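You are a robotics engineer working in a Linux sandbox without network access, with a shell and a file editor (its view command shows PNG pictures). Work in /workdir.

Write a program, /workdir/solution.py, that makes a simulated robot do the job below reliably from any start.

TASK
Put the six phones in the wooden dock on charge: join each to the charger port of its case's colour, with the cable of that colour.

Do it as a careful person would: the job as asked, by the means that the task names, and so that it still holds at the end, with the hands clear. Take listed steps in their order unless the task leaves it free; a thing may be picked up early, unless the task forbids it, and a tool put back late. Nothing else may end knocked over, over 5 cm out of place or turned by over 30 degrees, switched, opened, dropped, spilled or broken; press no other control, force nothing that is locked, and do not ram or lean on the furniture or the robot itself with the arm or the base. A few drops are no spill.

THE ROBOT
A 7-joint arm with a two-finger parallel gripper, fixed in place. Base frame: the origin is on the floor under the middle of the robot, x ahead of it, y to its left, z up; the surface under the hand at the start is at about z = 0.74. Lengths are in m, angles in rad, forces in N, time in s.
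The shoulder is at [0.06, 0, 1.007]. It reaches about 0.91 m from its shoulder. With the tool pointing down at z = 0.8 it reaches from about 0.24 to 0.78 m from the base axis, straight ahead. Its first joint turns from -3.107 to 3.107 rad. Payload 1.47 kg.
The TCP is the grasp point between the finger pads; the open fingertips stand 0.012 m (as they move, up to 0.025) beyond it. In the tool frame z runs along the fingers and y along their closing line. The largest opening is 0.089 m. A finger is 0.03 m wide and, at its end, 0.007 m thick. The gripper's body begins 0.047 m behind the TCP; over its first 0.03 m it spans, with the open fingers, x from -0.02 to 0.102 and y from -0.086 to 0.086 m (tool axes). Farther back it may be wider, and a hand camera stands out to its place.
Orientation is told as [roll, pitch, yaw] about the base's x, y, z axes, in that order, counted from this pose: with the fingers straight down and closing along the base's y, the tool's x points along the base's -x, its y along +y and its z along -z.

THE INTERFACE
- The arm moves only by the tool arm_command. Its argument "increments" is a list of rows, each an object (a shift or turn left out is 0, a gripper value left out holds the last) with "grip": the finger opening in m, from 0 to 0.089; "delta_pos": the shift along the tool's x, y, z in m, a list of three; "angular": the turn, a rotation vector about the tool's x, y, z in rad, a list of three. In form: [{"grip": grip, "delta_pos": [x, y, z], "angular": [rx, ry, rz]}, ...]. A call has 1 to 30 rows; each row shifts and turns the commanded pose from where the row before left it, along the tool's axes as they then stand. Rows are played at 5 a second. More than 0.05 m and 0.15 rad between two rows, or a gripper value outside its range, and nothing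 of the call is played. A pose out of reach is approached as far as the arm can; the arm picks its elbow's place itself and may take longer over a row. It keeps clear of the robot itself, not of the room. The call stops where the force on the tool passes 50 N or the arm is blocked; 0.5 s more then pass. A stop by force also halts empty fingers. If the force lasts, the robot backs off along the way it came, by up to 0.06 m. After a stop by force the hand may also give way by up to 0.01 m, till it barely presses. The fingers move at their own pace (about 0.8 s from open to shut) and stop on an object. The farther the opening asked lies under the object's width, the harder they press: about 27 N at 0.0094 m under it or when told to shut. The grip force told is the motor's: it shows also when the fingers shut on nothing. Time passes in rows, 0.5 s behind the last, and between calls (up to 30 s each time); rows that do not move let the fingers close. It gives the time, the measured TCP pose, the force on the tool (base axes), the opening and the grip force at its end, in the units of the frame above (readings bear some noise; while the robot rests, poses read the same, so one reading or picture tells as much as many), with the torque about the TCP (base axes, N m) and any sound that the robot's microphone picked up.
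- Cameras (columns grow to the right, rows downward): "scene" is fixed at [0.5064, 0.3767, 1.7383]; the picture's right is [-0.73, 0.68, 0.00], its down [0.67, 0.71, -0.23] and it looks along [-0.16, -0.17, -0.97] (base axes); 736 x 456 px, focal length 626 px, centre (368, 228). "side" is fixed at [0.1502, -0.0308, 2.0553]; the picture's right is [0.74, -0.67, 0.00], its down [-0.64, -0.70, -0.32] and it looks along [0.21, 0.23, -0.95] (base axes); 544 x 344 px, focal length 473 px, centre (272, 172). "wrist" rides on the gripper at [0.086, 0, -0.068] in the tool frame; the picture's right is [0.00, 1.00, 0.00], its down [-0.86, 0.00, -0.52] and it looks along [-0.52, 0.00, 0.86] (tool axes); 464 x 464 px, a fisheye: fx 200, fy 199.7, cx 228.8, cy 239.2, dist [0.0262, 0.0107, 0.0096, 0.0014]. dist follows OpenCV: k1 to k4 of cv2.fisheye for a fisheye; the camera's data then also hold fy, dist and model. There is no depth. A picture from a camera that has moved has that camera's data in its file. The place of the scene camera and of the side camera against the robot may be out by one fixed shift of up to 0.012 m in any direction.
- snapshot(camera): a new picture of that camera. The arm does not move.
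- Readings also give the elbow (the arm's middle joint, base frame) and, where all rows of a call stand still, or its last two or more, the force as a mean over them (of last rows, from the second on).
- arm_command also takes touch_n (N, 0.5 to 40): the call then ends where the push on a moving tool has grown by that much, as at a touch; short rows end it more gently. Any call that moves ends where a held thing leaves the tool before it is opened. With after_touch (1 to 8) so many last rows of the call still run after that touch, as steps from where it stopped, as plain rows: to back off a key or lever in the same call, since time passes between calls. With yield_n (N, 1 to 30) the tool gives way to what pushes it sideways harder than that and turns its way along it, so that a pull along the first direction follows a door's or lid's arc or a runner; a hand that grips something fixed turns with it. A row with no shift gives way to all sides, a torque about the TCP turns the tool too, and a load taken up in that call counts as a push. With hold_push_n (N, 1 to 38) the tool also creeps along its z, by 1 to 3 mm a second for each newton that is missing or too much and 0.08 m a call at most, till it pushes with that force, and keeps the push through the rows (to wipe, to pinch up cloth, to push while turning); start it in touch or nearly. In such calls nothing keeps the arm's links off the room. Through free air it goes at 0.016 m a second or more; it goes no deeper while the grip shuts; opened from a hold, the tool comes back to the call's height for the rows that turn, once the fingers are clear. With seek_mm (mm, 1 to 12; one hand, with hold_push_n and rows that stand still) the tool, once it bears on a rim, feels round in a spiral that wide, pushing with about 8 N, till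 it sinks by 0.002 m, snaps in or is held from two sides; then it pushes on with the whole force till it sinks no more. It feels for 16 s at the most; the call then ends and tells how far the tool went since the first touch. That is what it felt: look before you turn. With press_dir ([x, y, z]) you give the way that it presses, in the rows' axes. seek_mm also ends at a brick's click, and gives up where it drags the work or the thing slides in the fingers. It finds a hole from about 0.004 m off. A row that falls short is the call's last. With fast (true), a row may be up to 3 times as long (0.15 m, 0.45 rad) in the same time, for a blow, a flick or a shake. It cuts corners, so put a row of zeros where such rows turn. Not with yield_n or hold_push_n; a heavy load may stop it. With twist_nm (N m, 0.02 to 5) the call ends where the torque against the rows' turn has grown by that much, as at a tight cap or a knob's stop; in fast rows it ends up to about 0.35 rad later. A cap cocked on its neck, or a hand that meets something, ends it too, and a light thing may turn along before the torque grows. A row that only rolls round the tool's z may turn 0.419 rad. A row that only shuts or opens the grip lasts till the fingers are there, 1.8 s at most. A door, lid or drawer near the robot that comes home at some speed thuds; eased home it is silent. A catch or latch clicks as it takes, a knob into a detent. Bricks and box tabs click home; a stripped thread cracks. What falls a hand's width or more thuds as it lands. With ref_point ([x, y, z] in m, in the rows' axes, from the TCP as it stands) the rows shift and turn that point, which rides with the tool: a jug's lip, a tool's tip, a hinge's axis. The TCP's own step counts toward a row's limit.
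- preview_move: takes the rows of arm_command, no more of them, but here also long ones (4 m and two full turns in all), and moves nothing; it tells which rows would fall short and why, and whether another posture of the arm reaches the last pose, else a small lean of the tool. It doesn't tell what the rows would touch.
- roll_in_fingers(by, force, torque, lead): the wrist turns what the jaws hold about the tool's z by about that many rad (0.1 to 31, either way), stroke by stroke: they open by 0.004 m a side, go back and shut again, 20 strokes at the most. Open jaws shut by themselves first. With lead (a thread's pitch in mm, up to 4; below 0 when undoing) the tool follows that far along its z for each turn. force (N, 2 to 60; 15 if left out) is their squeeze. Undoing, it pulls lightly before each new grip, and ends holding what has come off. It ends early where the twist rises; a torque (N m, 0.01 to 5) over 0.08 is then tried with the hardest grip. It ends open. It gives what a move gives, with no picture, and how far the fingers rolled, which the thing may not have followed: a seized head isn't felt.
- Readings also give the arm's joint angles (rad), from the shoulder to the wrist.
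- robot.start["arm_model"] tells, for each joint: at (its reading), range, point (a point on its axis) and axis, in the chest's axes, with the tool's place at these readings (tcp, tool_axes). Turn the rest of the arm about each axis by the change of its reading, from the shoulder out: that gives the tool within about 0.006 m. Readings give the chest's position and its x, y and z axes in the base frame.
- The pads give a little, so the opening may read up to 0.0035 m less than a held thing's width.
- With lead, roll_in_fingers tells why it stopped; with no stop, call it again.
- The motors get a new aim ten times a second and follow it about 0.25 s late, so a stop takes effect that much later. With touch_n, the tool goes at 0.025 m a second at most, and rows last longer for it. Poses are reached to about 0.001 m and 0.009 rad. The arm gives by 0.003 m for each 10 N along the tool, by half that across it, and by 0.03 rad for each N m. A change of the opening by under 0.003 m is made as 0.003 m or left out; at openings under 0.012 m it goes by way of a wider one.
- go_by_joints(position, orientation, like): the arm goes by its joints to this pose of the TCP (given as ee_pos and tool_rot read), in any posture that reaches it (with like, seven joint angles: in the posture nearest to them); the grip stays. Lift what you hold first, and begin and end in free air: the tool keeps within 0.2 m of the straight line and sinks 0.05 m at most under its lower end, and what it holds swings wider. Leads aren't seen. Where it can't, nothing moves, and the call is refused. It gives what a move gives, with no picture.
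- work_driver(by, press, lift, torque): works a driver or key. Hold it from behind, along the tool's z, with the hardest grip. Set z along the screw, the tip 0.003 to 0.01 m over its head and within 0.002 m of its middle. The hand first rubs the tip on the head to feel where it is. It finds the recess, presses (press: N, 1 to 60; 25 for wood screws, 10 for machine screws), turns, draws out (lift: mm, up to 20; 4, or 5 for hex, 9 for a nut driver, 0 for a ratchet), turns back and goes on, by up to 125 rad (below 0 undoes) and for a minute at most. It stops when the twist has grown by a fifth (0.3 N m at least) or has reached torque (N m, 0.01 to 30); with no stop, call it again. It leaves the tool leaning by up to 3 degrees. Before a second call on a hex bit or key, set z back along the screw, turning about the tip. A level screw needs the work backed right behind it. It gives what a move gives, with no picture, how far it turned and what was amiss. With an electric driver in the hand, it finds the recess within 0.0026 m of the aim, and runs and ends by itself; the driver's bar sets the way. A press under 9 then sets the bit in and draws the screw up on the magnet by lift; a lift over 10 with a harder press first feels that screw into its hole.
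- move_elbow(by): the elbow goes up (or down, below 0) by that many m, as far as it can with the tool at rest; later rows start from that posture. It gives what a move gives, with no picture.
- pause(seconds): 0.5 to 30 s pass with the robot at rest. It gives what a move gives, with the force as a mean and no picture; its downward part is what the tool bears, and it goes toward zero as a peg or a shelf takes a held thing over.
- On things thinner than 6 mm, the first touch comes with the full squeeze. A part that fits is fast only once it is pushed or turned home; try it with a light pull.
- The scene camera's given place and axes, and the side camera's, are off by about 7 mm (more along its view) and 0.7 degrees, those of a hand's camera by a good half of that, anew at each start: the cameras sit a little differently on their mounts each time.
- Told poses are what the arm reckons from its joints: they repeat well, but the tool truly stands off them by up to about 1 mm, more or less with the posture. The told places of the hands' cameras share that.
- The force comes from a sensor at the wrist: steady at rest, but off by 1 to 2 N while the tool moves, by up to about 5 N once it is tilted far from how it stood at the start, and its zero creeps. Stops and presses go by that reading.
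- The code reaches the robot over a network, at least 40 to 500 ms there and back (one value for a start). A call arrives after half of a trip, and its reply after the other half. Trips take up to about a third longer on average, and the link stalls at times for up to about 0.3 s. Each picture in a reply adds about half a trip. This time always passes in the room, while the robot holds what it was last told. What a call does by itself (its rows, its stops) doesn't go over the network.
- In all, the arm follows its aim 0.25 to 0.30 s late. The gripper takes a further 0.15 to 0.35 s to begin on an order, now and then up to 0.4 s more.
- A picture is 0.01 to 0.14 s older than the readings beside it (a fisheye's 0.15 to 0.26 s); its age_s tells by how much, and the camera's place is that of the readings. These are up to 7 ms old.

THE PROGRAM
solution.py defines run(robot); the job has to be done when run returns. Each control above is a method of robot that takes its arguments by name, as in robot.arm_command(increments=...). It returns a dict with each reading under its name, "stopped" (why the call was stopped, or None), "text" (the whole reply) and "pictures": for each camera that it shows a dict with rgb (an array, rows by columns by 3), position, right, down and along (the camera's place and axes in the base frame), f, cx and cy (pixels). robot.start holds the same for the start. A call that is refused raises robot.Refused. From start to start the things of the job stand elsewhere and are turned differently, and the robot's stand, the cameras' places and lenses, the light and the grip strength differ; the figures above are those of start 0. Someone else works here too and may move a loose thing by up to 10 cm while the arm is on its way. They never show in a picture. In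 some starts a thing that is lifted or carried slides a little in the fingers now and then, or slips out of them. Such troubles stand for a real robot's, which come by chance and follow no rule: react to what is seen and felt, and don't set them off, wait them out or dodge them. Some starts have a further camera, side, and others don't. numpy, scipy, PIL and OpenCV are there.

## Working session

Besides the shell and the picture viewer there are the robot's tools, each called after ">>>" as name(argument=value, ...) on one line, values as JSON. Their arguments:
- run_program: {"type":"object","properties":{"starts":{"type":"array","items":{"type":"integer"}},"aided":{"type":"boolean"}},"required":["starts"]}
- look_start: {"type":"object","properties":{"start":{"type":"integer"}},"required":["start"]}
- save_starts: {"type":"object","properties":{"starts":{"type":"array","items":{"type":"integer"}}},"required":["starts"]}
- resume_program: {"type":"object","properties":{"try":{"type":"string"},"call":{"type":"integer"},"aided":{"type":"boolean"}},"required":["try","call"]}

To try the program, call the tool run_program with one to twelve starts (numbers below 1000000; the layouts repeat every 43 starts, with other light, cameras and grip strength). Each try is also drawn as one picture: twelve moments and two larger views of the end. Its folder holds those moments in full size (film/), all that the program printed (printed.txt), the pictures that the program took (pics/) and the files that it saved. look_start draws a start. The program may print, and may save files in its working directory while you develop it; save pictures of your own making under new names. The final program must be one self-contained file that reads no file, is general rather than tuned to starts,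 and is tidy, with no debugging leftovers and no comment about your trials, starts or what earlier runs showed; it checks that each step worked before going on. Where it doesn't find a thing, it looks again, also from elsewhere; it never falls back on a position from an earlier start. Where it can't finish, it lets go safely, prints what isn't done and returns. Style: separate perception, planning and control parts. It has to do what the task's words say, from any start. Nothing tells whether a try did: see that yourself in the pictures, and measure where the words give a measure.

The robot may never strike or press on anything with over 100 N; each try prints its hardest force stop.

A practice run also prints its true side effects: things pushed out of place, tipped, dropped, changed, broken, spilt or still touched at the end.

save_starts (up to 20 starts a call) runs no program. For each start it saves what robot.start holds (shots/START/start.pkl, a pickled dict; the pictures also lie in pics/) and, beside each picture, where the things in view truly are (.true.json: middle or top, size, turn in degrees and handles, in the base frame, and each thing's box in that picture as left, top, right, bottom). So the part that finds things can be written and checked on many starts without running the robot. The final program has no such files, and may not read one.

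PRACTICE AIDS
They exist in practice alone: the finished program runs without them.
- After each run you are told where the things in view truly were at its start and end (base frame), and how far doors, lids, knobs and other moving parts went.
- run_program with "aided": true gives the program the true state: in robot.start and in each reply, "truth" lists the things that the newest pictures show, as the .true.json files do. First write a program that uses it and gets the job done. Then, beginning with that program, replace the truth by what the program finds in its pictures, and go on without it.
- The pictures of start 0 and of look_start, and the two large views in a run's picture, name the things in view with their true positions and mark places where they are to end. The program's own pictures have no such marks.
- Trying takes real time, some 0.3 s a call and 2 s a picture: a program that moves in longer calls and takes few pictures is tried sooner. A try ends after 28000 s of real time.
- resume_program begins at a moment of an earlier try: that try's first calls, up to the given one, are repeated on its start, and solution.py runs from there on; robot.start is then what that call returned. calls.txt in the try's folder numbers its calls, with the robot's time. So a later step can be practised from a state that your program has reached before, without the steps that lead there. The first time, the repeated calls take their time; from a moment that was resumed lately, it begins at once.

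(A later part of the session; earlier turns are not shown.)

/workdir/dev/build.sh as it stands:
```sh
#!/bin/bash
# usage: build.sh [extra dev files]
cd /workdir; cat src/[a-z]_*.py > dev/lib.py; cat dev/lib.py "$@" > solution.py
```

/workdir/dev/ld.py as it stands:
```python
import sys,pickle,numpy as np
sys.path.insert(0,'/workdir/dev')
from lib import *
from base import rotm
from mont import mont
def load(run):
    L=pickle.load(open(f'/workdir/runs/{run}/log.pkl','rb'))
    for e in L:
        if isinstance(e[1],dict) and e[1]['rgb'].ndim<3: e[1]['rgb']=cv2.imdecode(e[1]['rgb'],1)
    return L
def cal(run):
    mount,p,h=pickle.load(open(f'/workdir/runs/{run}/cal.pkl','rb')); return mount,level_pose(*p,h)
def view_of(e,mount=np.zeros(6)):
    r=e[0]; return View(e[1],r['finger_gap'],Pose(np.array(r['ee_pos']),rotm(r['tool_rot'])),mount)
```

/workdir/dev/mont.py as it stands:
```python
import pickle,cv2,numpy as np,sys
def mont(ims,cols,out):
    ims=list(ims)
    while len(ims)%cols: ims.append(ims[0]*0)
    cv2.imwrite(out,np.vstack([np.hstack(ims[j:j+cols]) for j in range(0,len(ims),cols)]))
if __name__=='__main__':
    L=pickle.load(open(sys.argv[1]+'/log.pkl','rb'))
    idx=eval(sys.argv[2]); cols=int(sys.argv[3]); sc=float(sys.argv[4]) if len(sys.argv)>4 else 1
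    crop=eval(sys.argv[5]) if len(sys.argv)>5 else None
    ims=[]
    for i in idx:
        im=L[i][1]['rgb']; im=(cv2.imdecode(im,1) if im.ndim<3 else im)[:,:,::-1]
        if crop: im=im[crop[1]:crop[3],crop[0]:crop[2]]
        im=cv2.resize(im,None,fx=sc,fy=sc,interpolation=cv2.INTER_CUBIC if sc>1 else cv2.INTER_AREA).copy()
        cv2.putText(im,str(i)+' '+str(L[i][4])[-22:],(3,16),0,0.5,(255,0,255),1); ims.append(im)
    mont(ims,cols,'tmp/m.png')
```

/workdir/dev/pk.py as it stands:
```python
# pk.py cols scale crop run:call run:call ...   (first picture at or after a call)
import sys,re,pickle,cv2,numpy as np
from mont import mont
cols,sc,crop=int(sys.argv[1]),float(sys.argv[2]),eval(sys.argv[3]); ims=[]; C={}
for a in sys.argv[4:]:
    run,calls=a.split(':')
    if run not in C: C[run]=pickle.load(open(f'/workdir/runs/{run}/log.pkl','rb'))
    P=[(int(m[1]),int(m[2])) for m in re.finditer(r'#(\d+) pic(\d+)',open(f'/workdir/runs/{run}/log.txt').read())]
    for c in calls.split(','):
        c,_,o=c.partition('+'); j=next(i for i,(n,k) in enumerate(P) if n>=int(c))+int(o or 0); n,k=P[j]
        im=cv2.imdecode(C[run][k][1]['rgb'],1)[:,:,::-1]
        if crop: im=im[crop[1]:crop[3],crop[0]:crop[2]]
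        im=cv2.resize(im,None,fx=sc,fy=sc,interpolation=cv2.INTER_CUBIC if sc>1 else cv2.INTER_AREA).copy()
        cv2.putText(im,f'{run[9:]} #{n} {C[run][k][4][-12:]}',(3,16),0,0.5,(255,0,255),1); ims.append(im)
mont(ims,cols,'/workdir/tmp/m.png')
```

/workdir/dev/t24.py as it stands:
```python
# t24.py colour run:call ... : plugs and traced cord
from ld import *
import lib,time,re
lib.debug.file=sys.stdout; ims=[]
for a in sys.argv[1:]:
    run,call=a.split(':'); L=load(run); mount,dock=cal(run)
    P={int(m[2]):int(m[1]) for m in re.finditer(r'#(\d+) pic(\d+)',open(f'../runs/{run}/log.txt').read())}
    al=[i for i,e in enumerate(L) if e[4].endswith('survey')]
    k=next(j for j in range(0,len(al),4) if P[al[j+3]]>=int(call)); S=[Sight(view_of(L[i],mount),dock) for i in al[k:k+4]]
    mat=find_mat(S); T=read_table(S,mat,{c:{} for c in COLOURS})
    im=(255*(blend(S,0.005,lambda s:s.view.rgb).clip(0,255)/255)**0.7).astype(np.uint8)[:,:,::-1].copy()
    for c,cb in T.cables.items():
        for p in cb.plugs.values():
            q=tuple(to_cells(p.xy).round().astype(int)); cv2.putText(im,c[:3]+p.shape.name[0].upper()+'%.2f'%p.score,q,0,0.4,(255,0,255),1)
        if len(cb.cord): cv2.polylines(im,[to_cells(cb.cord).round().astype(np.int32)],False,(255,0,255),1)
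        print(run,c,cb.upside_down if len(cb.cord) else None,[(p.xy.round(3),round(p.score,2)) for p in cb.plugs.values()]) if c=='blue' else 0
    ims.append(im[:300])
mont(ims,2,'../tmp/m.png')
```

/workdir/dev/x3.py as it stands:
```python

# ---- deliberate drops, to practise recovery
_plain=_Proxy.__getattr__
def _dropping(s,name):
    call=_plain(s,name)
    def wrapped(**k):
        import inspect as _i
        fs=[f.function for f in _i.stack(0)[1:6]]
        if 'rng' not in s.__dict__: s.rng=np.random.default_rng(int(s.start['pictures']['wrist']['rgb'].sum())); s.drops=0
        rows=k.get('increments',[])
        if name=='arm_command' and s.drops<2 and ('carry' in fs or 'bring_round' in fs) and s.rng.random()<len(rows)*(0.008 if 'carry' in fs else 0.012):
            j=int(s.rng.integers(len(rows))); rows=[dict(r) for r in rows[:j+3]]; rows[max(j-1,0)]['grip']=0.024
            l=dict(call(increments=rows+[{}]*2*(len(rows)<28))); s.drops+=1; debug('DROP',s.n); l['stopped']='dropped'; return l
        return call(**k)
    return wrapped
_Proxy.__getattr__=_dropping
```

```bash
cd /workdir/dev && python3 pk.py 4 1.0 '(30,0,434,330)' 022_start104:349,365,371,434,440,457,474,502; cp ../tmp/m.png ../tmp/m1.png; python3 t24.py 022_start101:0 022_start101:99; python3 sm.py 022_start101; sed -n 420,443p ../runs/022_start104/log.txt | cut -c1-150
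```

```text
022_start101 blue False [(array([-0.048, -0.513]), 0.95), (array([-0.021, -0.546]), 0.92)]
022_start101 blue False [(array([-0.048, -0.513]), 0.95), (array([-0.022, -0.547]), 0.92)]
== 022_start101
#31 join green w: | w[-81,-5,5] h32 p1 r2 0.97 held(-4.5 0.88 0.87) H8/8.1 | n[-34,-229,4] h-5 p3 r-0 0.98 H8/5.6 Trouble: unseen ['red'] Trouble: unseen ['red']
#111 park black w: | w[-126,-62,6] h-20 p2 r-12 0.98 T(lay_down) Trouble: unseen ['red'] Trouble: unseen ['red']
#155 join red w: | w[-82,-142,4] h20 p0 r1 0.98 H10/8.0 | n[-30,-50,4] h-2 p3 r-1 0.97 H8/5.3
#223 join white w: | w[-95,-279,6] h31 p-0 r4 0.98 H8/8.0 | n[-31,-409,5] h-4 p3 r-5 0.98 H8/5.8
#292 join blue w: | w[-48,-513,4] h36 p0 r2 0.98 H10/8.4 | n[-31,-322,4] h-5 p4 r-1 0.98 H8/5.4
#362 join black w: | w[-176,-57,5] h-6 p0 r-6 0.98 H12/7.4 | n[-28,-498,4] h-0 p3 r-9 0.96 H9/6.2
#433 join yellow w: | w[-158,-390,3] h10 p2 r0 0.97 H8/7.0 | n[-32,-142,5] h-6 p5 r-2 0.94 H9/5.4
#344 join/take n7 t526.3 p[-28.8, -50.9, 33.4] F[-0.1, 0.1, -0.5] g0.0209 j0.777 
#345 join/take n6 t528.2 p[-28.8, -51.3, 26.1] F[-0.3, 0.4, -0.3] g0.0209 j0.78 
#346 join/take/set_grip n1 t529.5 p[-28.6, -51.4, 25.1] F[-0.2, 0.2, -0.5] g0.0125 j0.777 
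grip force 28.4 0.3
#347 join/move_cable/bring_round n3 t530.7 p[-34.9, -50.9, 50.3] F[-0.1, 0.3, -0.6] g0.0125 j0.855 
#348 join/move_cable/bring_round n6 t532.6 p[-38.7, -44.8, 78.6] F[-0.2, 0.1, -0.5] g0.0125 j0.974 
#349 pic63 join/move_cable/hold_is_true
held red narrow -1.0 0.75 0.75
#350 join/plug_in/insert n1 t533.7 p[-19.6, -44.1, 78.2] F[0.2, 0.3, -0.5] g0.0125 j0.923 
#351 join/plug_in/insert/settle n8 t536.0 p[0.5, -44.7, 78.6] F[-0.4, 0.3, -0.5] g0.0125 j0.904 
#352 join/plug_in/insert/press n4 t537.4 p[2.4, -44.4, 78.6] F[-0.1, 0.4, -0.5] g0.0125 j0.901 
#353 join/plug_in/insert/press n4 t538.9 p[4.9, -44.4, 78.9] F[-0.7, 0.1, -1.2] g0.0125 j0.895 
#354 join/plug_in/insert/press n4 t540.3 p[6.5, -44.9, 78.5] F[-2.9, 0.2, -1.6] g0.0125 j0.89 
#355 join/plug_in/insert/press n4 t541.8 p[7.7, -44.6, 77.9] F[-6.2, -0.1, -0.8] g0.0125 j0.887 
#356 join/plug_in/insert/press n4 t543.2 p[9.1, -44.4, 78.2] F[-9.0, -0.5, 0.9] g0.0125 j0.883 
#357 join/plug_in/insert/press n4 t544.7 p[11.9, -44.2, 77.7] F[-7.8, 0.2, 0.1] g0.0125 j0.878 ['heard: snap']
press home 7.4 5.4
#358 join/plug_in/insert/press n3 t546.0 p[11.6, -43.7, 77.6] F[0.8, 0.2, -1.2] g0.0125 j0.878 
#359 join/plug_in/let_go/set_grip n1 t547.5 p[11.1, -43.6, 77.7] F[-0.1, 0.4, -0.6] g0.0204 j0.878 
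#360 join/plug_in/let_go/rise n3 t548.9 p[11.0, -43.7, 97.7] F[-0.3, 0.2, -0.6] g0.0204 j0.915 
#361 join/plug_in/let_go/rise n1 t549.7 p[10.2, -43.3, 110.4] F[-0.5, 0.5, -0.6] g0.0204 j0.935 
#362 survey n5 t551.4 p[-181.3, 0.6, 149.5] F[0.0, 0.4, -0.4] g0.0888 j0.937 
#363 survey/unfold n0 t553.2 p[-179.6, 0.1, 149.7] F[-0.2, 0.4, -0.4] g0.0888 j0.11 
#364 survey n4 t554.7 p[-179.6, 0.2, 149.9] F[-0.2, 0.5, -0.3] g0.0888 j0.112 
```

View /workdir/tmp/m1.png

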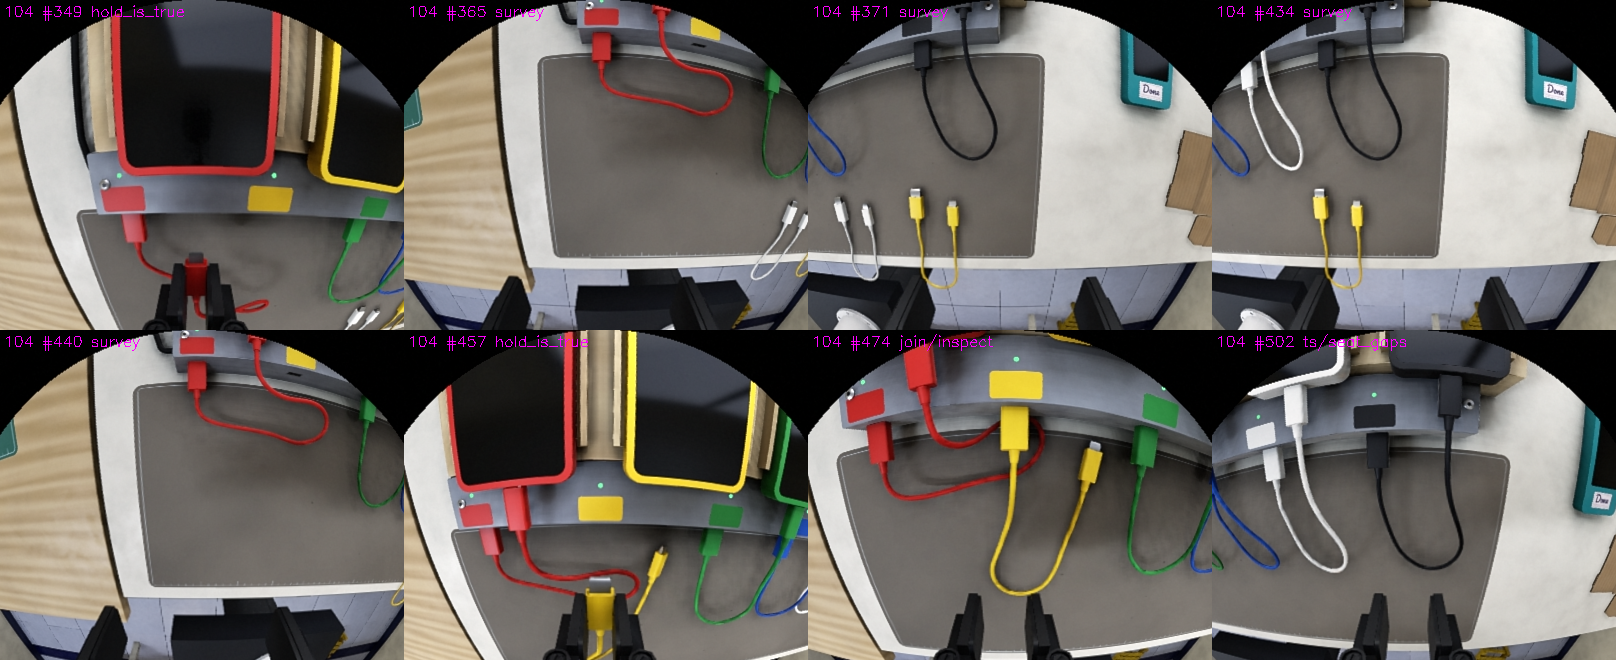

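View /workdir/tmp/m.png

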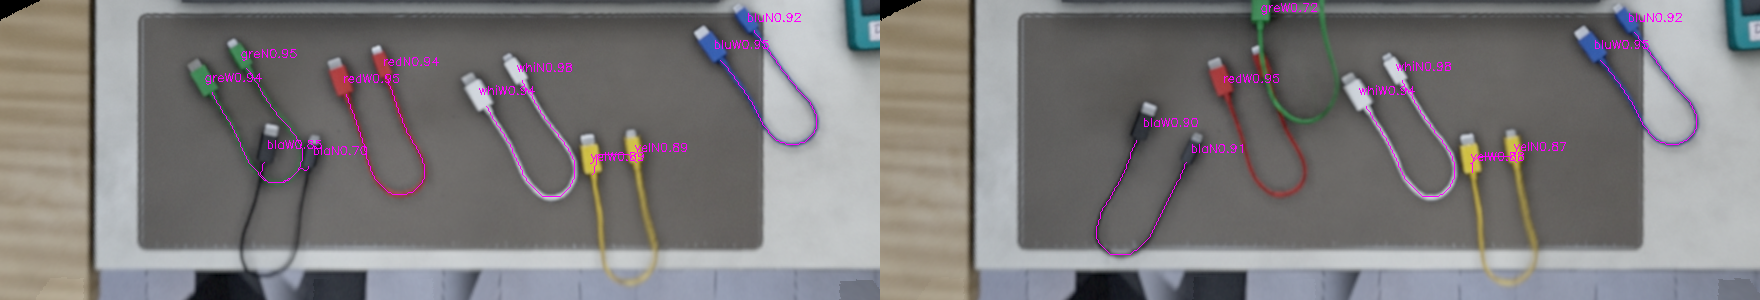

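```bash
cd /workdir && bash dev/build.sh dev/wrap.py dev/x3.py && tail -5 solution.py
```

```text
            j=int(s.rng.integers(len(rows))); rows=[dict(r) for r in rows[:j+3]]; rows[max(j-1,0)]['grip']=0.024
            l=dict(call(increments=rows+[{}]*2*(len(rows)<28))); s.drops+=1; debug('DROP',s.n); l['stopped']='dropped'; return l
        return call(**k)
    return wrapped
_Proxy.__getattr__=_dropping
```

>>> run_program(starts=[70,71,72,73,74,75,76,77,78,79], aided=true)

```text
start 70: the program ran to its end; ended at 848 s after 601 calls; force stops 0; side effects: none; picture: runs/023_start70/film.png
truly, at the start (base frame, m): green usb cable middle [0.186, 0.399, 0.742]; green wide plug middle [0.246, 0.457, 0.744], turned -62.0 degrees; green narrow plug middle [0.267, 0.418, 0.744], turned -62.0 degrees; black usb cable middle [0.24, 0.295, 0.742]; black wide plug middle [0.31, 0.339, 0.744], turned -73.0 degrees; black narrow plug middle [0.323, 0.297, 0.744], turned -73.0 degrees; red usb cable middle [0.344, 0.2, 0.742]; red wide plug middle [0.371, 0.281, 0.744], turned -32.0 degrees; red narrow plug middle [0.403, 0.255, 0.744], turned -32.0 degrees; white usb cable middle [0.399, 0.151, 0.744]; white wide plug middle [0.438, 0.224, 0.744], turned -43.0 degrees; white narrow plug middle [0.465, 0.199, 0.745], turned -38.0 degrees; yellow usb cable middle [0.474, 0.16, 0.742]; yellow wide plug middle [0.546, 0.208, 0.744], turned -79.0 degrees; yellow narrow plug middle [0.554, 0.165, 0.744], turned -79.0 degrees; blue usb cable middle [0.589, -0.016, 0.742]
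truly, at the end (base frame, m): green usb cable middle [0.426, 0.289, 0.77]; green wide plug middle [0.443, 0.358, 0.762], turned -45.0 degrees; green narrow plug middle [0.497, 0.348, 0.797], turned -45.0 degrees; black usb cable middle [0.618, 0.099, 0.769]; black wide plug middle [0.635, 0.167, 0.762], turned -45.0 degrees; black narrow plug middle [0.688, 0.157, 0.797], turned -45.0 degrees; red usb cable middle [0.302, 0.417, 0.764]; red wide plug middle [0.316, 0.485, 0.762], turned -45.0 degrees; red narrow plug middle [0.369, 0.476, 0.797], turned -45.0 degrees; white usb cable middle [0.554, 0.162, 0.769]; white wide plug middle [0.571, 0.231, 0.762], turned -45.0 degrees; white narrow plug middle [0.624, 0.22, 0.797], turned -45.0 degrees; yellow usb cable middle [0.374, 0.351, 0.762]; yellow wide plug middle [0.38, 0.422, 0.762], turned -45.0 degrees; yellow narrow plug middle [0.433, 0.412, 0.796], turned -45.0 degrees; blue usb cable middle [0.49, 0.226, 0.768]
All six phones are on charge.

start 71: the program ran to its end; ended at 872 s after 575 calls; force stops 0; side effects: none; picture: runs/023_start71/film.png
truly, at the start (base frame, m): green usb cable middle [0.291, 0.308, 0.742]; green wide plug middle [0.343, 0.374, 0.744], turned -54.0 degrees; green narrow plug middle [0.369, 0.339, 0.744], turned -54.0 degrees; black usb cable middle [0.321, 0.201, 0.742]; black wide plug middle [0.356, 0.276, 0.744], turned -40.0 degrees; black narrow plug middle [0.39, 0.248, 0.744], turned -40.0 degrees; red usb cable middle [0.4, 0.135, 0.742]; red wide plug middle [0.454, 0.199, 0.744], turned -56.0 degrees; red narrow plug middle [0.479, 0.163, 0.744], turned -56.0 degrees; white usb cable middle [0.483, 0.04, 0.742]; white wide plug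 middle [0.509, 0.119, 0.744], turned -34.0 degrees; white narrow plug middle [0.546, 0.095, 0.744], turned -34.0 degrees; yellow usb cable middle [0.563, -0.04, 0.742]; yellow wide plug middle [0.572, 0.043, 0.744], turned -21.0 degrees; yellow narrow plug middle [0.613, 0.028, 0.744], turned -21.0 degrees; blue usb cable middle [0.695, -0.022, 0.742]
truly, at the end (base frame, m): green usb cable middle [0.498, 0.219, 0.767]; green wide plug middle [0.514, 0.288, 0.762], turned -45.0 degrees; green narrow plug middle [0.568, 0.277, 0.797], turned -45.0 degrees; black usb cable middle [0.689, 0.028, 0.768]; black wide plug middle [0.705, 0.097, 0.762], turned -45.0 degrees; black narrow plug middle [0.759, 0.087, 0.797], turned -45.0 degrees; red usb cable middle [0.373, 0.345, 0.765]; red wide plug middle [0.387, 0.415, 0.761], turned -45.0 degrees; red narrow plug middle [0.44, 0.404, 0.796], turned -45.0 degrees; white usb cable middle [0.625, 0.091, 0.768]; white wide plug middle [0.641, 0.16, 0.761], turned -45.0 degrees; white narrow plug middle [0.695, 0.151, 0.797], turned -45.0 degrees; yellow usb cable middle [0.434, 0.282, 0.768]; yellow wide plug middle [0.45, 0.352, 0.762], turned -45.0 degrees; yellow narrow plug middle [0.504, 0.341, 0.797], turned -45.0 degrees; blue usb cable middle [0.561, 0.155, 0.77]
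All six phones are on charge.

start 72: the program ran to its end; ended at 950 s after 649 calls; force stops 0; side effects: none; picture: runs/023_start72/film.png
truly, at the start (base frame, m): green usb cable middle [0.189, 0.377, 0.742]; green wide plug middle [0.254, 0.429, 0.744], turned -67.0 degrees; green narrow plug middle [0.271, 0.388, 0.744], turned -67.0 degrees; black usb cable middle [0.337, 0.21, 0.742]; black wide plug middle [0.33, 0.293, 0.744], turned -10.0 degrees; black narrow plug middle [0.373, 0.285, 0.744], turned -10.0 degrees; red usb cable middle [0.351, 0.173, 0.744]; red wide plug middle [0.409, 0.239, 0.745], turned -58.0 degrees; red narrow plug middle [0.439, 0.178, 0.744], turned -73.0 degrees; white usb cable middle [0.49, 0.136, 0.742]; white wide plug middle [0.527, 0.211, 0.744], turned -42.0 degrees; white narrow plug middle [0.56, 0.182, 0.744], turned -42.0 degrees; yellow usb cable middle [0.427, 0.048, 0.742]; yellow wide plug middle [0.501, 0.088, 0.744], turned -77.0 degrees; yellow narrow plug middle [0.511, 0.045, 0.744], turned -77.0 degrees; blue usb cable middle [0.572, 0.037, 0.742]
truly, at the end (base frame, m): green usb cable middle [0.462, 0.254, 0.768]; green wide plug middle [0.479, 0.323, 0.762], turned -45.0 degrees; green narrow plug middle [0.532, 0.313, 0.797], turned -45.0 degrees; black usb cable middle [0.653, 0.063, 0.769]; black wide plug middle [0.67, 0.132, 0.763], turned -45.0 degrees; black narrow plug middle [0.723, 0.122, 0.797], turned -45.0 degrees; red usb cable middle [0.335, 0.38, 0.771]; red wide plug middle [0.351, 0.45, 0.762], turned -45.0 degrees; red narrow plug middle [0.405, 0.44, 0.797], turned -45.0 degrees; white usb cable middle [0.589, 0.127, 0.77]; white wide plug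 middle [0.606, 0.196, 0.762], turned -45.0 degrees; white narrow plug middle [0.659, 0.185, 0.797], turned -46.0 degrees; yellow usb cable middle [0.398, 0.317, 0.768]; yellow wide plug middle [0.415, 0.387, 0.762], turned -45.0 degrees; yellow narrow plug middle [0.468, 0.377, 0.797], turned -45.0 degrees; blue usb cable middle [0.533, 0.187, 0.769]
All six phones are on charge.

start 73: the program ran to its end; ended at 910 s after 514 calls; force stops 0; side effects: none; picture: runs/023_start73/film.png
truly, at the start (base frame, m): green usb cable middle [0.183, 0.449, 0.742]; green wide plug middle [0.203, 0.53, 0.744], turned -29.0 degrees; green narrow plug middle [0.241, 0.51, 0.744], turned -29.0 degrees; black usb cable middle [0.253, 0.36, 0.742]; black wide plug middle [0.304, 0.425, 0.744], turned -54.0 degrees; black narrow plug middle [0.331, 0.39, 0.744], turned -54.0 degrees; red usb cable middle [0.353, 0.292, 0.742]; red wide plug middle [0.394, 0.365, 0.744], turned -45.0 degrees; red narrow plug middle [0.426, 0.334, 0.744], turned -45.0 degrees; white usb cable middle [0.341, 0.212, 0.742]; white wide plug middle [0.394, 0.277, 0.744], turned -54.0 degrees; white narrow plug middle [0.42, 0.241, 0.744], turned -54.0 degrees; yellow usb cable middle [0.469, 0.147, 0.742]; yellow wide plug middle [0.515, 0.218, 0.744], turned -48.0 degrees; yellow narrow plug middle [0.544, 0.185, 0.744], turned -48.0 degrees; blue usb cable middle [0.482, 0.006, 0.742]
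truly, at the end (base frame, m): green usb cable middle [0.391, 0.325, 0.769]; green wide plug middle [0.408, 0.394, 0.762], turned -45.0 degrees; green narrow plug middle [0.461, 0.384, 0.797], turned -45.0 degrees; black usb cable middle [0.582, 0.133, 0.769]; black wide plug middle [0.599, 0.203, 0.762], turned -45.0 degrees; black narrow plug middle [0.652, 0.192, 0.797], turned -44.0 degrees; red usb cable middle [0.263, 0.452, 0.769]; red wide plug middle [0.281, 0.521, 0.762], turned -45.0 degrees; red narrow plug middle [0.333, 0.51, 0.797], turned -45.0 degrees; white usb cable middle [0.519, 0.198, 0.768]; white wide plug middle [0.535, 0.267, 0.762], turned -45.0 degrees; white narrow plug middle [0.589, 0.256, 0.797], turned -45.0 degrees; yellow usb cable middle [0.328, 0.388, 0.764]; yellow wide plug middle [0.344, 0.457, 0.761], turned -45.0 degrees; yellow narrow plug middle [0.397, 0.446, 0.797], turned -45.0 degrees; blue usb cable middle [0.455, 0.261, 0.768]
All six phones are on charge.

start 74: the program ran to its end; ended at 921 s after 639 calls; force stops 0; side effects: none; picture: runs/023_start74/film.png
truly, at the start (base frame, m): green usb cable middle [0.242, 0.387, 0.744]; green wide plug middle [0.292, 0.455, 0.744], turned -52.0 degrees; green narrow plug middle [0.319, 0.419, 0.745], turned -51.0 degrees; black usb cable middle [0.309, 0.403, 0.742]; black wide plug middle [0.368, 0.463, 0.744], turned -60.0 degrees; black narrow plug middle [0.39, 0.425, 0.744], turned -60.0 degrees; red usb cable middle [0.388, 0.293, 0.742]; red wide plug middle [0.443, 0.357, 0.744], turned -56.0 degrees; red narrow plug middle [0.467, 0.321, 0.744], turned -56.0 degrees; white usb cable middle [0.496, 0.259, 0.742]; white wide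 plug middle [0.56, 0.313, 0.744], turned -65.0 degrees; white narrow plug middle [0.579, 0.273, 0.744], turned -65.0 degrees; yellow usb cable middle [0.587, 0.127, 0.742]; yellow wide plug middle [0.59, 0.211, 0.744], turned -17.0 degrees; yellow narrow plug middle [0.632, 0.199, 0.744], turned -17.0 degrees; blue usb cable middle [0.679, 0.035, 0.742]
truly, at the end (base frame, m): green usb cable middle [0.497, 0.36, 0.768]; green wide plug middle [0.514, 0.429, 0.762], turned -45.0 degrees; green narrow plug middle [0.567, 0.418, 0.797], turned -45.0 degrees; black usb cable middle [0.69, 0.169, 0.768]; black wide plug middle [0.705, 0.238, 0.762], turned -45.0 degrees; black narrow plug middle [0.759, 0.228, 0.797], turned -45.0 degrees; red usb cable middle [0.371, 0.488, 0.766]; red wide plug middle [0.387, 0.557, 0.762], turned -45.0 degrees; red narrow plug middle [0.44, 0.546, 0.796], turned -45.0 degrees; white usb cable middle [0.624, 0.233, 0.77]; white wide plug middle [0.641, 0.302, 0.762], turned -45.0 degrees; white narrow plug middle [0.694, 0.291, 0.797], turned -45.0 degrees; yellow usb cable middle [0.434, 0.424, 0.768]; yellow wide plug middle [0.45, 0.493, 0.763], turned -45.0 degrees; yellow narrow plug middle [0.503, 0.483, 0.797], turned -45.0 degrees; blue usb cable middle [0.56, 0.296, 0.769]
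All six phones are on charge.

start 75: the program ran to its end; ended at 1225 s after 623 calls; force stops 0; side effects: none; picture: runs/023_start75/film.png
truly, at the start (base frame, m): green usb cable middle [0.354, 0.145, 0.742]; green wide plug middle [0.437, 0.136, 0.744], turned -111.0 degrees; green narrow plug middle [0.421, 0.095, 0.744], turned -111.0 degrees; black usb cable middle [0.384, 0.004, 0.742]; black wide plug middle [0.455, 0.048, 0.744], turned -74.0 degrees; black narrow plug middle [0.467, 0.006, 0.744], turned -74.0 degrees; red usb cable middle [0.373, -0.09, 0.742]; red wide plug middle [0.446, -0.049, 0.744], turned -76.0 degrees; red narrow plug middle [0.456, -0.091, 0.744], turned -76.0 degrees; white usb cable middle [0.407, -0.255, 0.744]; white wide plug middle [0.456, -0.194, 0.744], turned -56.0 degrees; white narrow plug middle [0.481, -0.23, 0.744], turned -56.0 degrees; yellow usb cable middle [0.29, -0.26, 0.742]; yellow wide plug middle [0.371, -0.284, 0.744], turned -122.0 degrees; yellow narrow plug middle [0.348, -0.321, 0.744], turned -122.0 degrees; blue usb cable middle [0.403, -0.401, 0.742]
truly, at the end (base frame, m): green usb cable middle [0.456, -0.147, 0.767]; green wide plug middle [0.517, -0.11, 0.762], turned -90.0 degrees; green narrow plug middle [0.547, -0.155, 0.796], turned -90.0 degrees; black usb cable middle [0.458, -0.418, 0.766]; black wide plug middle [0.517, -0.38, 0.762], turned -90.0 degrees; black narrow plug middle [0.548, -0.424, 0.797], turned -90.0 degrees; red usb cable middle [0.457, 0.033, 0.768]; red wide plug middle [0.517, 0.07, 0.762], turned -90.0 degrees; red narrow plug middle [0.548, 0.025, 0.797], turned -90.0 degrees; white usb cable middle [0.459, -0.323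, 0.771]; white wide plug middle [0.517, -0.29, 0.762], turned -90.0 degrees; white narrow plug middle [0.547, -0.335, 0.797], turned -90.0 degrees; yellow usb cable middle [0.456, -0.057, 0.768]; yellow wide plug middle [0.517, -0.02, 0.762], turned -90.0 degrees; yellow narrow plug middle [0.547, -0.065, 0.797], turned -90.0 degrees; blue usb cable middle [0.456, -0.237, 0.767]
All six phones are on charge.

start 76: the program ran to its end; ended at 989 s after 564 calls; force stops 0; side effects: none; picture: runs/023_start76/film.png
truly, at the start (base frame, m): green usb cable middle [0.284, 0.413, 0.742]; green wide plug middle [0.332, 0.481, 0.744], turned -51.0 degrees; green narrow plug middle [0.36, 0.447, 0.744], turned -51.0 degrees; black usb cable middle [0.374, 0.308, 0.742]; black wide plug middle [0.371, 0.386, 0.744], turned -18.0 degrees; black narrow plug middle [0.417, 0.386, 0.744], turned -17.0 degrees; red usb cable middle [0.402, 0.292, 0.745]; red wide plug middle [0.468, 0.344, 0.745], turned -67.0 degrees; red narrow plug middle [0.484, 0.303, 0.744], turned -67.0 degrees; white usb cable middle [0.388, 0.197, 0.742]; white wide plug middle [0.444, 0.259, 0.744], turned -57.0 degrees; white narrow plug middle [0.468, 0.222, 0.744], turned -57.0 degrees; yellow usb cable middle [0.485, 0.176, 0.742]; yellow wide plug middle [0.559, 0.213, 0.744], turned -79.0 degrees; yellow narrow plug middle [0.568, 0.17, 0.744], turned -79.0 degrees; blue usb cable middle [0.632, -0.006, 0.742]
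truly, at the end (base frame, m): green usb cable middle [0.497, 0.289, 0.768]; green wide plug middle [0.514, 0.358, 0.761], turned -45.0 degrees; green narrow plug middle [0.567, 0.347, 0.797], turned -45.0 degrees; black usb cable middle [0.689, 0.098, 0.768]; black wide plug middle [0.705, 0.167, 0.763], turned -45.0 degrees; black narrow plug middle [0.758, 0.157, 0.797], turned -45.0 degrees; red usb cable middle [0.37, 0.416, 0.767]; red wide plug middle [0.387, 0.486, 0.762], turned -45.0 degrees; red narrow plug middle [0.44, 0.474, 0.797], turned -45.0 degrees; white usb cable middle [0.625, 0.162, 0.768]; white wide plug middle [0.641, 0.231, 0.762], turned -45.0 degrees; white narrow plug middle [0.694, 0.22, 0.797], turned -45.0 degrees; yellow usb cable middle [0.435, 0.352, 0.764]; yellow wide plug middle [0.45, 0.422, 0.761], turned -45.0 degrees; yellow narrow plug middle [0.504, 0.411, 0.797], turned -44.0 degrees; blue usb cable middle [0.56, 0.225, 0.77]
All six phones are on charge.

start 77: the program ran to its end; ended at 771 s after 494 calls; force stops 0; side effects: none; picture: runs/023_start77/film.png
truly, at the start (base frame, m): green usb cable middle [0.238, 0.382, 0.742]; green wide plug middle [0.286, 0.45, 0.744], turned -51.0 degrees; green narrow plug middle [0.314, 0.416, 0.744], turned -51.0 degrees; black usb cable middle [0.364, 0.41, 0.742]; black wide plug middle [0.378, 0.492, 0.744], turned -25.0 degrees; black narrow plug middle [0.418, 0.474, 0.744], turned -25.0 degrees; red usb cable middle [0.434, 0.314, 0.742]; red wide plug middle [0.449, 0.396, 0.744], turned -26.0 degrees; red narrow plug middle [0.489, 0.377, 0.744], turned -26.0 degrees; white usb cable middle [0.454, 0.2, 0.742]; white wide plug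 middle [0.471, 0.283, 0.744], turned -25.0 degrees; white narrow plug middle [0.507, 0.264, 0.744], turned -25.0 degrees; yellow usb cable middle [0.485, 0.159, 0.744]; yellow wide plug middle [0.545, 0.219, 0.745], turned -59.0 degrees; yellow narrow plug middle [0.566, 0.18, 0.744], turned -60.0 degrees; blue usb cable middle [0.596, 0.197, 0.742]
truly, at the end (base frame, m): green usb cable middle [0.498, 0.36, 0.769]; green wide plug middle [0.514, 0.429, 0.762], turned -45.0 degrees; green narrow plug middle [0.568, 0.419, 0.797], turned -45.0 degrees; black usb cable middle [0.688, 0.169, 0.769]; black wide plug middle [0.705, 0.238, 0.762], turned -45.0 degrees; black narrow plug middle [0.759, 0.227, 0.797], turned -45.0 degrees; red usb cable middle [0.37, 0.487, 0.767]; red wide plug middle [0.387, 0.557, 0.761], turned -45.0 degrees; red narrow plug middle [0.44, 0.546, 0.797], turned -45.0 degrees; white usb cable middle [0.624, 0.233, 0.77]; white wide plug middle [0.64, 0.301, 0.763], turned -46.0 degrees; white narrow plug middle [0.695, 0.292, 0.797], turned -45.0 degrees; yellow usb cable middle [0.434, 0.423, 0.768]; yellow wide plug middle [0.45, 0.493, 0.762], turned -45.0 degrees; yellow narrow plug middle [0.503, 0.482, 0.797], turned -45.0 degrees; blue usb cable middle [0.612, 0.303, 0.774]
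All six phones are on charge.

start 78: the program ran to its end; ended at 2047 s after 1364 calls; force stops 0; side effects: none; picture: runs/023_start78/film.png
truly, at the start (base frame, m): green usb cable middle [0.191, 0.425, 0.742]; green wide plug middle [0.198, 0.508, 0.744], turned -20.0 degrees; green narrow plug middle [0.239, 0.494, 0.744], turned -20.0 degrees; black usb cable middle [0.243, 0.381, 0.742]; black wide plug middle [0.295, 0.446, 0.744], turned -54.0 degrees; black narrow plug middle [0.321, 0.41, 0.744], turned -54.0 degrees; red usb cable middle [0.271, 0.244, 0.742]; red wide plug middle [0.328, 0.306, 0.744], turned -58.0 degrees; red narrow plug middle [0.351, 0.269, 0.744], turned -58.0 degrees; white usb cable middle [0.33, 0.198, 0.743]; white wide plug middle [0.402, 0.239, 0.744], turned -76.0 degrees; white narrow plug middle [0.413, 0.197, 0.745], turned -75.0 degrees; yellow usb cable middle [0.432, 0.207, 0.742]; yellow wide plug middle [0.476, 0.278, 0.744], turned -47.0 degrees; yellow narrow plug middle [0.506, 0.246, 0.744], turned -47.0 degrees; blue usb cable middle [0.488, 0.094, 0.742]
truly, at the end (base frame, m): green usb cable middle [0.391, 0.325, 0.769]; green wide plug middle [0.408, 0.394, 0.762], turned -45.0 degrees; green narrow plug middle [0.46, 0.383, 0.797], turned -45.0 degrees; black usb cable middle [0.583, 0.134, 0.767]; black wide plug middle [0.599, 0.203, 0.762], turned -45.0 degrees; black narrow plug middle [0.653, 0.193, 0.797], turned -45.0 degrees; red usb cable middle [0.265, 0.452, 0.768]; red wide plug middle [0.281, 0.521, 0.763], turned -45.0 degrees; red narrow plug middle [0.334, 0.511, 0.797], turned -45.0 degrees; white usb cable middle [0.43, 0.105, 0.757]; white wide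 plug middle [0.487, 0.165, 0.761], turned -132.0 degrees; white narrow plug middle [0.485, 0.162, 0.747], turned -132.0 degrees; yellow usb cable middle [0.329, 0.388, 0.767]; yellow wide plug middle [0.344, 0.458, 0.762], turned -45.0 degrees; yellow narrow plug middle [0.398, 0.447, 0.797], turned -45.0 degrees; blue usb cable middle [0.455, 0.261, 0.768]
Not done. These plugs are not in: white wide, white narrow.

start 79: the program ran to its end; ended at 1258 s after 767 calls; force stops 0; side effects: none; picture: runs/023_start79/film.png
truly, at the start (base frame, m): green usb cable middle [0.238, 0.369, 0.742]; green wide plug middle [0.292, 0.432, 0.744], turned -56.0 degrees; green narrow plug middle [0.317, 0.396, 0.744], turned -56.0 degrees; black usb cable middle [0.361, 0.376, 0.742]; black wide plug middle [0.427, 0.427, 0.744], turned -68.0 degrees; black narrow plug middle [0.444, 0.386, 0.744], turned -68.0 degrees; red usb cable middle [0.473, 0.26, 0.742]; red wide plug middle [0.482, 0.343, 0.744], turned -22.0 degrees; red narrow plug middle [0.523, 0.327, 0.744], turned -22.0 degrees; white usb cable middle [0.549, 0.211, 0.742]; white wide plug middle [0.597, 0.28, 0.744], turned -50.0 degrees; white narrow plug middle [0.625, 0.247, 0.744], turned -50.0 degrees; yellow usb cable middle [0.605, 0.133, 0.742]; yellow wide plug middle [0.653, 0.202, 0.744], turned -50.0 degrees; yellow narrow plug middle [0.682, 0.168, 0.744], turned -50.0 degrees; blue usb cable middle [0.683, 0.063, 0.742]
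truly, at the end (base frame, m): green usb cable middle [0.533, 0.324, 0.769]; green wide plug middle [0.549, 0.393, 0.763], turned -45.0 degrees; green narrow plug middle [0.603, 0.384, 0.797], turned -45.0 degrees; black usb cable middle [0.725, 0.135, 0.766]; black wide plug middle [0.74, 0.203, 0.762], turned -45.0 degrees; black narrow plug middle [0.794, 0.193, 0.797], turned -46.0 degrees; red usb cable middle [0.405, 0.452, 0.768]; red wide plug middle [0.422, 0.521, 0.762], turned -45.0 degrees; red narrow plug middle [0.475, 0.511, 0.797], turned -45.0 degrees; white usb cable middle [0.66, 0.197, 0.77]; white wide plug middle [0.676, 0.266, 0.763], turned -45.0 degrees; white narrow plug middle [0.73, 0.256, 0.797], turned -45.0 degrees; yellow usb cable middle [0.47, 0.388, 0.768]; yellow wide plug middle [0.486, 0.457, 0.762], turned -45.0 degrees; yellow narrow plug middle [0.539, 0.448, 0.797], turned -45.0 degrees; blue usb cable middle [0.595, 0.261, 0.771]
All six phones are on charge.
```

```bash
cd /workdir; python3 dev/sm.py 023_start77 023_start78 023_start79 | cut -c1-330; cd dev;  python3 - <<'E'
import cv2
from mont import mont
import glob
ims=[cv2.imread(sorted(glob.glob(f'../runs/023_start{s}/film/*.png'))[-1]) for s in (77,78)]
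print([i.shape for i in ims])
mont(ims,2,'../tmp/m.png')
E
```

```text
== 023_start77
#31 join black w: | w[-65,-40,5] h20 p2 r9 0.98 H8/7.4 | n[-28,-498,5] h-3 p3 r10 0.97 H8/5.2
#97 join red w: | w[-83,-158,5] h18 p0 r6 0.98 H11/7.0 | n[-27,-49,5] h-2 p4 r-0 0.98 H8/3.4
#163 join yellow w: | w[-141,-350,4] h-14 p-0 r-0 0.98 H10/7.1 | n[-31,-141,5] h-5 p6 r0 0.95 H8/5.5
#231 park blue w: | w[-46,-374,4] h-37 p0 r3 0.97 DROP(#243 z[-58, -373, 79])
#258 park white w: | w[-147,-254,6] h19 p2 r13 0.98
#290 join green w: | w[-160,-4,5] h-6 p1 r8 0.97 H8/7.4 | n[-28,-230,4] h-2 p4 r-0 0.97 H8/5.5
#356 join blue w: | w[-51,-375,4] h-40 p0 r4 0.97 H9/7.4 | n[-19,-326,4] h-20 p2 r-1 0.98 H11/5.5
#422 join white w: | w[-176,-199,7] h-6 p-1 r14 0.98 H13/5.3 | n[-30,-411,5] h-4 p2 r-7 0.98 H9/5.5
== 023_start78
#31 park red w: | w[-133,-185,5] h-13 p2 r0 0.97
#65 join green w: | w[-82,49,4] h25 p0 r2 0.98 H8/6.8 | n[-31,-232,4] h-5 p3 r-1 0.98 H8/4.9
#133 park blue w: | w[-90,-423,4] h3 p2 r0 0.98
#165 join black w: | w[-56,-64,5] h-9 p1 r15 0.96 <thud, thud> DROP(#178 z[-74, -393, 357]) seat(black n 19.0 0.18)
#192 join red w: | w[-176,-158,5] h-6 p-1 r3 0.98 H8/7.8 | n[-30,-50,4] h-5 p3 r-3 0.97 H8/5.2
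#261 join yellow w: | w[-48,-309,5] h-3 p3 r-0 0.97 H13/7.6 | n[-35,-143,4] h-4 p5 r-4 0.94 H8/5.6
#332 join white w: | w[-123,-286,6] h-23 p1 r-16 0.95 T(take) !take failed 0.026
#356 join white w: | w[-124,-286,6] h-23 p1 r-16 0.95 T(take) !take failed 0.0265
#382 park white c: | c[-158,-272,1] h-23 p0 r0 1 T(take) <thud> DROP(#394 z[-134, -264, 291]) Trouble: unseen ['white']
#420 join black w: | w[-129,-306,6] h-7 p1 r10 0.97 H10/7.9 | n[-31,-500,4] h-5 p2 r11 0.97 H10/5.9 Trouble: unseen ['white']
#500 join blue w: | w[-176,-418,5] h-5 p-1 r9 0.98 H9/8.3 | n[-22,-316,4] h3 p2 r-0 0.98 H8/5.2 Trouble: unseen ['white']
#580 join white w: !no plug !no plug Trouble: unseen ['white']
#613 join white w: !no plug !no plug Trouble: unseen ['white']
#646 join white w: !no plug !no plug Trouble: unseen ['white']
#679 park white c: | c[-234,-266,1] h0 p0 r0 1
#708 join white w: !no plug !no plug
#729 join white w: !no plug !no plug
#750 park white c: | c[-208,-304,1] h7 p0 r0 1 T(take) !take failed 0.0117
#772 join white w: | w[-135,-298,20] h3 p-1 r-50 0.94
#789 park white c: | c[-190,-300,1] h0 p0 r0 1
#820 join white w: !no plug !no plug
#841 join white w: !no plug !no plug
#862 park white c: | c[-178,-370,1] h0 p0 r0 1
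#891 join white w: !no plug !no plug
#912 join white w: !no plug !no plug
#933 park white c: | c[-174,-400,1] h180 p0 r0 1
#963 join white w: !no plug !no plug
#984 join white w: !no plug !no plug
#1005 park white c: | c[-198,-490,1] h0 p0 r0 1
#1034 join white w: !no plug !no plug
#1055 join white w: !no plug !no plug
#1076 park white c: | c[-188,-410,1] h180 p0 r0 1 Trouble: unseen ['white']
#1118 join white w: !no plug !no plug Trouble: unseen ['white']
#1151 join white w: | w[-165,-439,19] h4 p-1 r-38 0.92 Trouble: unseen ['white']
#1180 park white c: | c[-234,-440,1] h0 p0 r0 1
#1209 join white w: !no plug !no plug
#1230 join white w: !no plug !no plug
#1251 park white c: | c[-166,-370,1] h0 p0 r0 1
#1280 join white w: !no plug !no plug
#1301 join white w: !no plug !no plug
#1322 park white c: | c[-188,-370,1] h0 p0 r0 1
== 023_start79
#31 park white w: | w[-60,-294,6] h-5 p-0 r8 0.98
#63 join blue w: | w[-69,-511,4] h-17 p-0 r-3 0.97 H8/6.9 | n[-27,-322,4] h-4 p4 r-0 0.98 H8/5.6
#130 park green w: | w[-169,29,4] h-11 p0 r7 0.98
#163 join black w: | w[-76,-70,5] h-23 p1 r12 0.98 <thud> DROP(#179 z[-45, -449, 93]) seat(black n 17.5 0.2)
#193 join red w: | w[-97,-169,5] h22 p0 r4 0.98 H9/6.9 | n[-29,-50,5] h-4 p3 r-1 0.98 H7/5.4
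#259 join green w: | w[-176,-119,6] h-6 p-1 r9 0.98 H8/6.9 | n[-29,-226,4] h-1 p4 r0 0.98 H9/5.3
#326 join yellow w: | w[-76,-389,4] h-5 p1 r0 0.97 H8/7.1 | n[-32,-140,5] h-5 p6 r-1 0.95 H8/5.4
#393 join black w: | w[-86,-343,3] h12 p-2 r50 0.84 seat(black n 17.0 0.2)
#410 park black c: | c[-138,-354,1] h7 p0 r0 1 <thud, thud> DROP(#423 z[-135, -434, 341]) seat(black n 17.0 0.18)
#437 join white w: | w[-177,-289,6] h-6 p-1 r10 0.98 H8/7.6 | n[-30,-409,6] h-3 p4 r-8 0.98 H8/5.7
#502 park black c: | c[-132,-490,1] h38 p0 r0 1
#531 join black w: | n[-140,-486,14] h11 p-10 r85 0.95 | n[-147,-541,7] h-31 p2 r-77 0.95 seat(black n 17.0 0.21) seat(black n 17.0 0.21) !take failed 0.0
#563 join black w: | n[-140,-486,14] h10 p-9 r85 0.95 | n[-147,-541,7] h-31 p-1 r-78 0.96 seat(black n 17.5 0.2) seat(black n 17.5 0.21) !take failed 0.0
#596 park black c: | c[-182,-520,1] h-30 p0 r0 1
#625 join black w: | n[-181,-510,11] h23 p4 r61 0.96 | n[-160,-561,11] h-2 p-15 r-82 0.95 seat(black n 17.0 0.19)
#646 join black w: | n[-182,-510,10] h23 p4 r61 0.96 | n[-160,-561,10] h-2 p-16 r-88 0.95 seat(black n 17.0 0.18)
#667 park black c: | c[-222,-528,1] h30 p0 r0 1
#696 join black w: | w[-135,-502,6] h-1 p1 r9 0.98 H8/7.6 | n[-20,-498,5] h2 p3 r-7 0.97 H8/5.2
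[(400, 640, 3), (400, 640, 3)]
```

View /workdir/tmp/m.png

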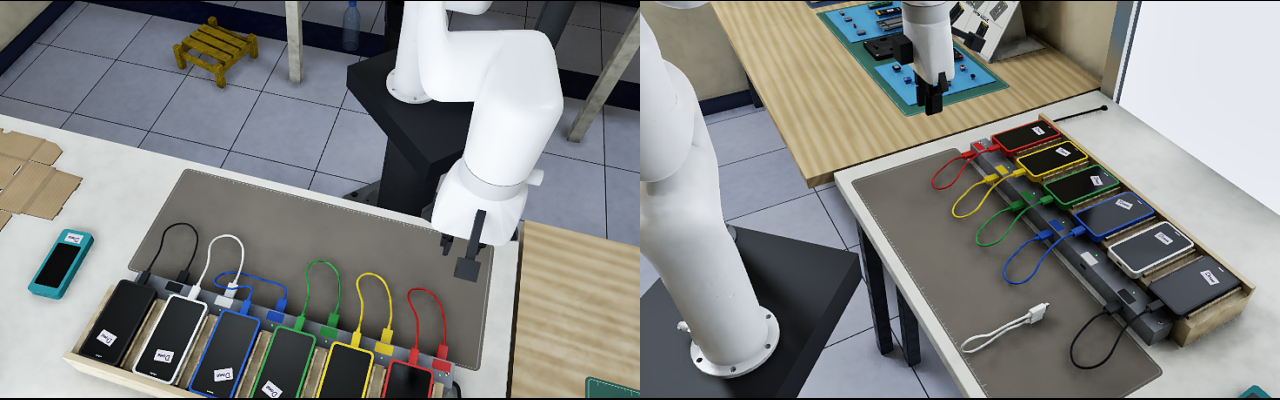

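```bash
cd /workdir/dev && python3 pk.py 4 1.3 '(80,60,380,330)' 023_start78:333,580+1,709,773 022_start103:168,483 022_start112:370,517 023_start79:394,532,626 023_start77:470; grep -A22 '^#332 ' ../runs/023_start78/log.txt | cut -c1-170
```

```text
#332 pic64 survey
plan 3.96 ('join', 'white')
STEP join white wide [-0.124 -0.286] None 0.0 False
#333 join/inspect n10 t532.2 p[-198.4, -235.9, 84.9] F[-0.5, -0.6, 0.0] g0.026 j-0.335 
#334 pic65 join/inspect
#335 join/inspect n6 t534.5 p[-198.8, -336.3, 85.0] F[-0.6, -0.4, 0.1] g0.026 j-0.492 
#336 pic66 join/inspect
  fits [('wide', -0.28, 0.948), ('wide', 1.57, 0.786), ('narrow', -0.03, 0.848), ('narrow', 1.56, 0.655)]
plug white wide [-123.4 -286.5    6. ] h -23 p 1 r -16 0.95
grip [-4.3  0.  21.3] [0. 0. 0.] [ 0.  0. -1.]
#337 join/take/rise n1 t536.6 p[-198.1, -336.3, 100.9] F[-0.5, -0.4, 0.1] g0.026 j-0.48 
#338 join/take n3 t537.9 p[-126.8, -284.1, 100.5] F[-0.4, -0.4, -0.3] g0.026 j-0.358 
#339 join/take/settle n3 t539.2 p[-126.9, -285.4, 65.5] F[-0.4, -0.5, -0.1] g0.026 j-0.346 
#340 join/take n7 t541.4 p[-127.1, -284.6, 33.9] F[-0.4, -0.7, 0.7] g0.026 j-0.38 
#341 join/take n6 t542.6 p[-127.3, -284.5, 33.9] F[-0.6, -0.2, 0.7] g0.026 j-0.38 ["stopped in row 3: the force on the tool changed by as much as was asked; the commanded
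take failed 0.026
#342 join/take/let_go/set_grip n1 t544.0 p[-127.3, -284.5, 33.9] F[-0.4, -0.4, 0.1] g0.0291 j-0.38 
#343 take/let_go/rise n3 t545.4 p[-127.3, -284.9, 53.5] F[-0.4, -0.4, 0.1] g0.0291 j-0.396 
#344 take/let_go/rise n2 t546.5 p[-127.5, -284.9, 109.2] F[-0.6, -0.5, 0.1] g0.0291 j-0.407 
#345 check_seats/seat_gaps n6 t548.4 p[-110.9, -382.6, 109.7] F[-0.4, -0.3, 0.0] g0.026 j-0.464 
#346 pic67 check_seats/seat_gaps
seat white wide 10.0 -0.05 1
seat white narrow 24.5 0.0 1
```

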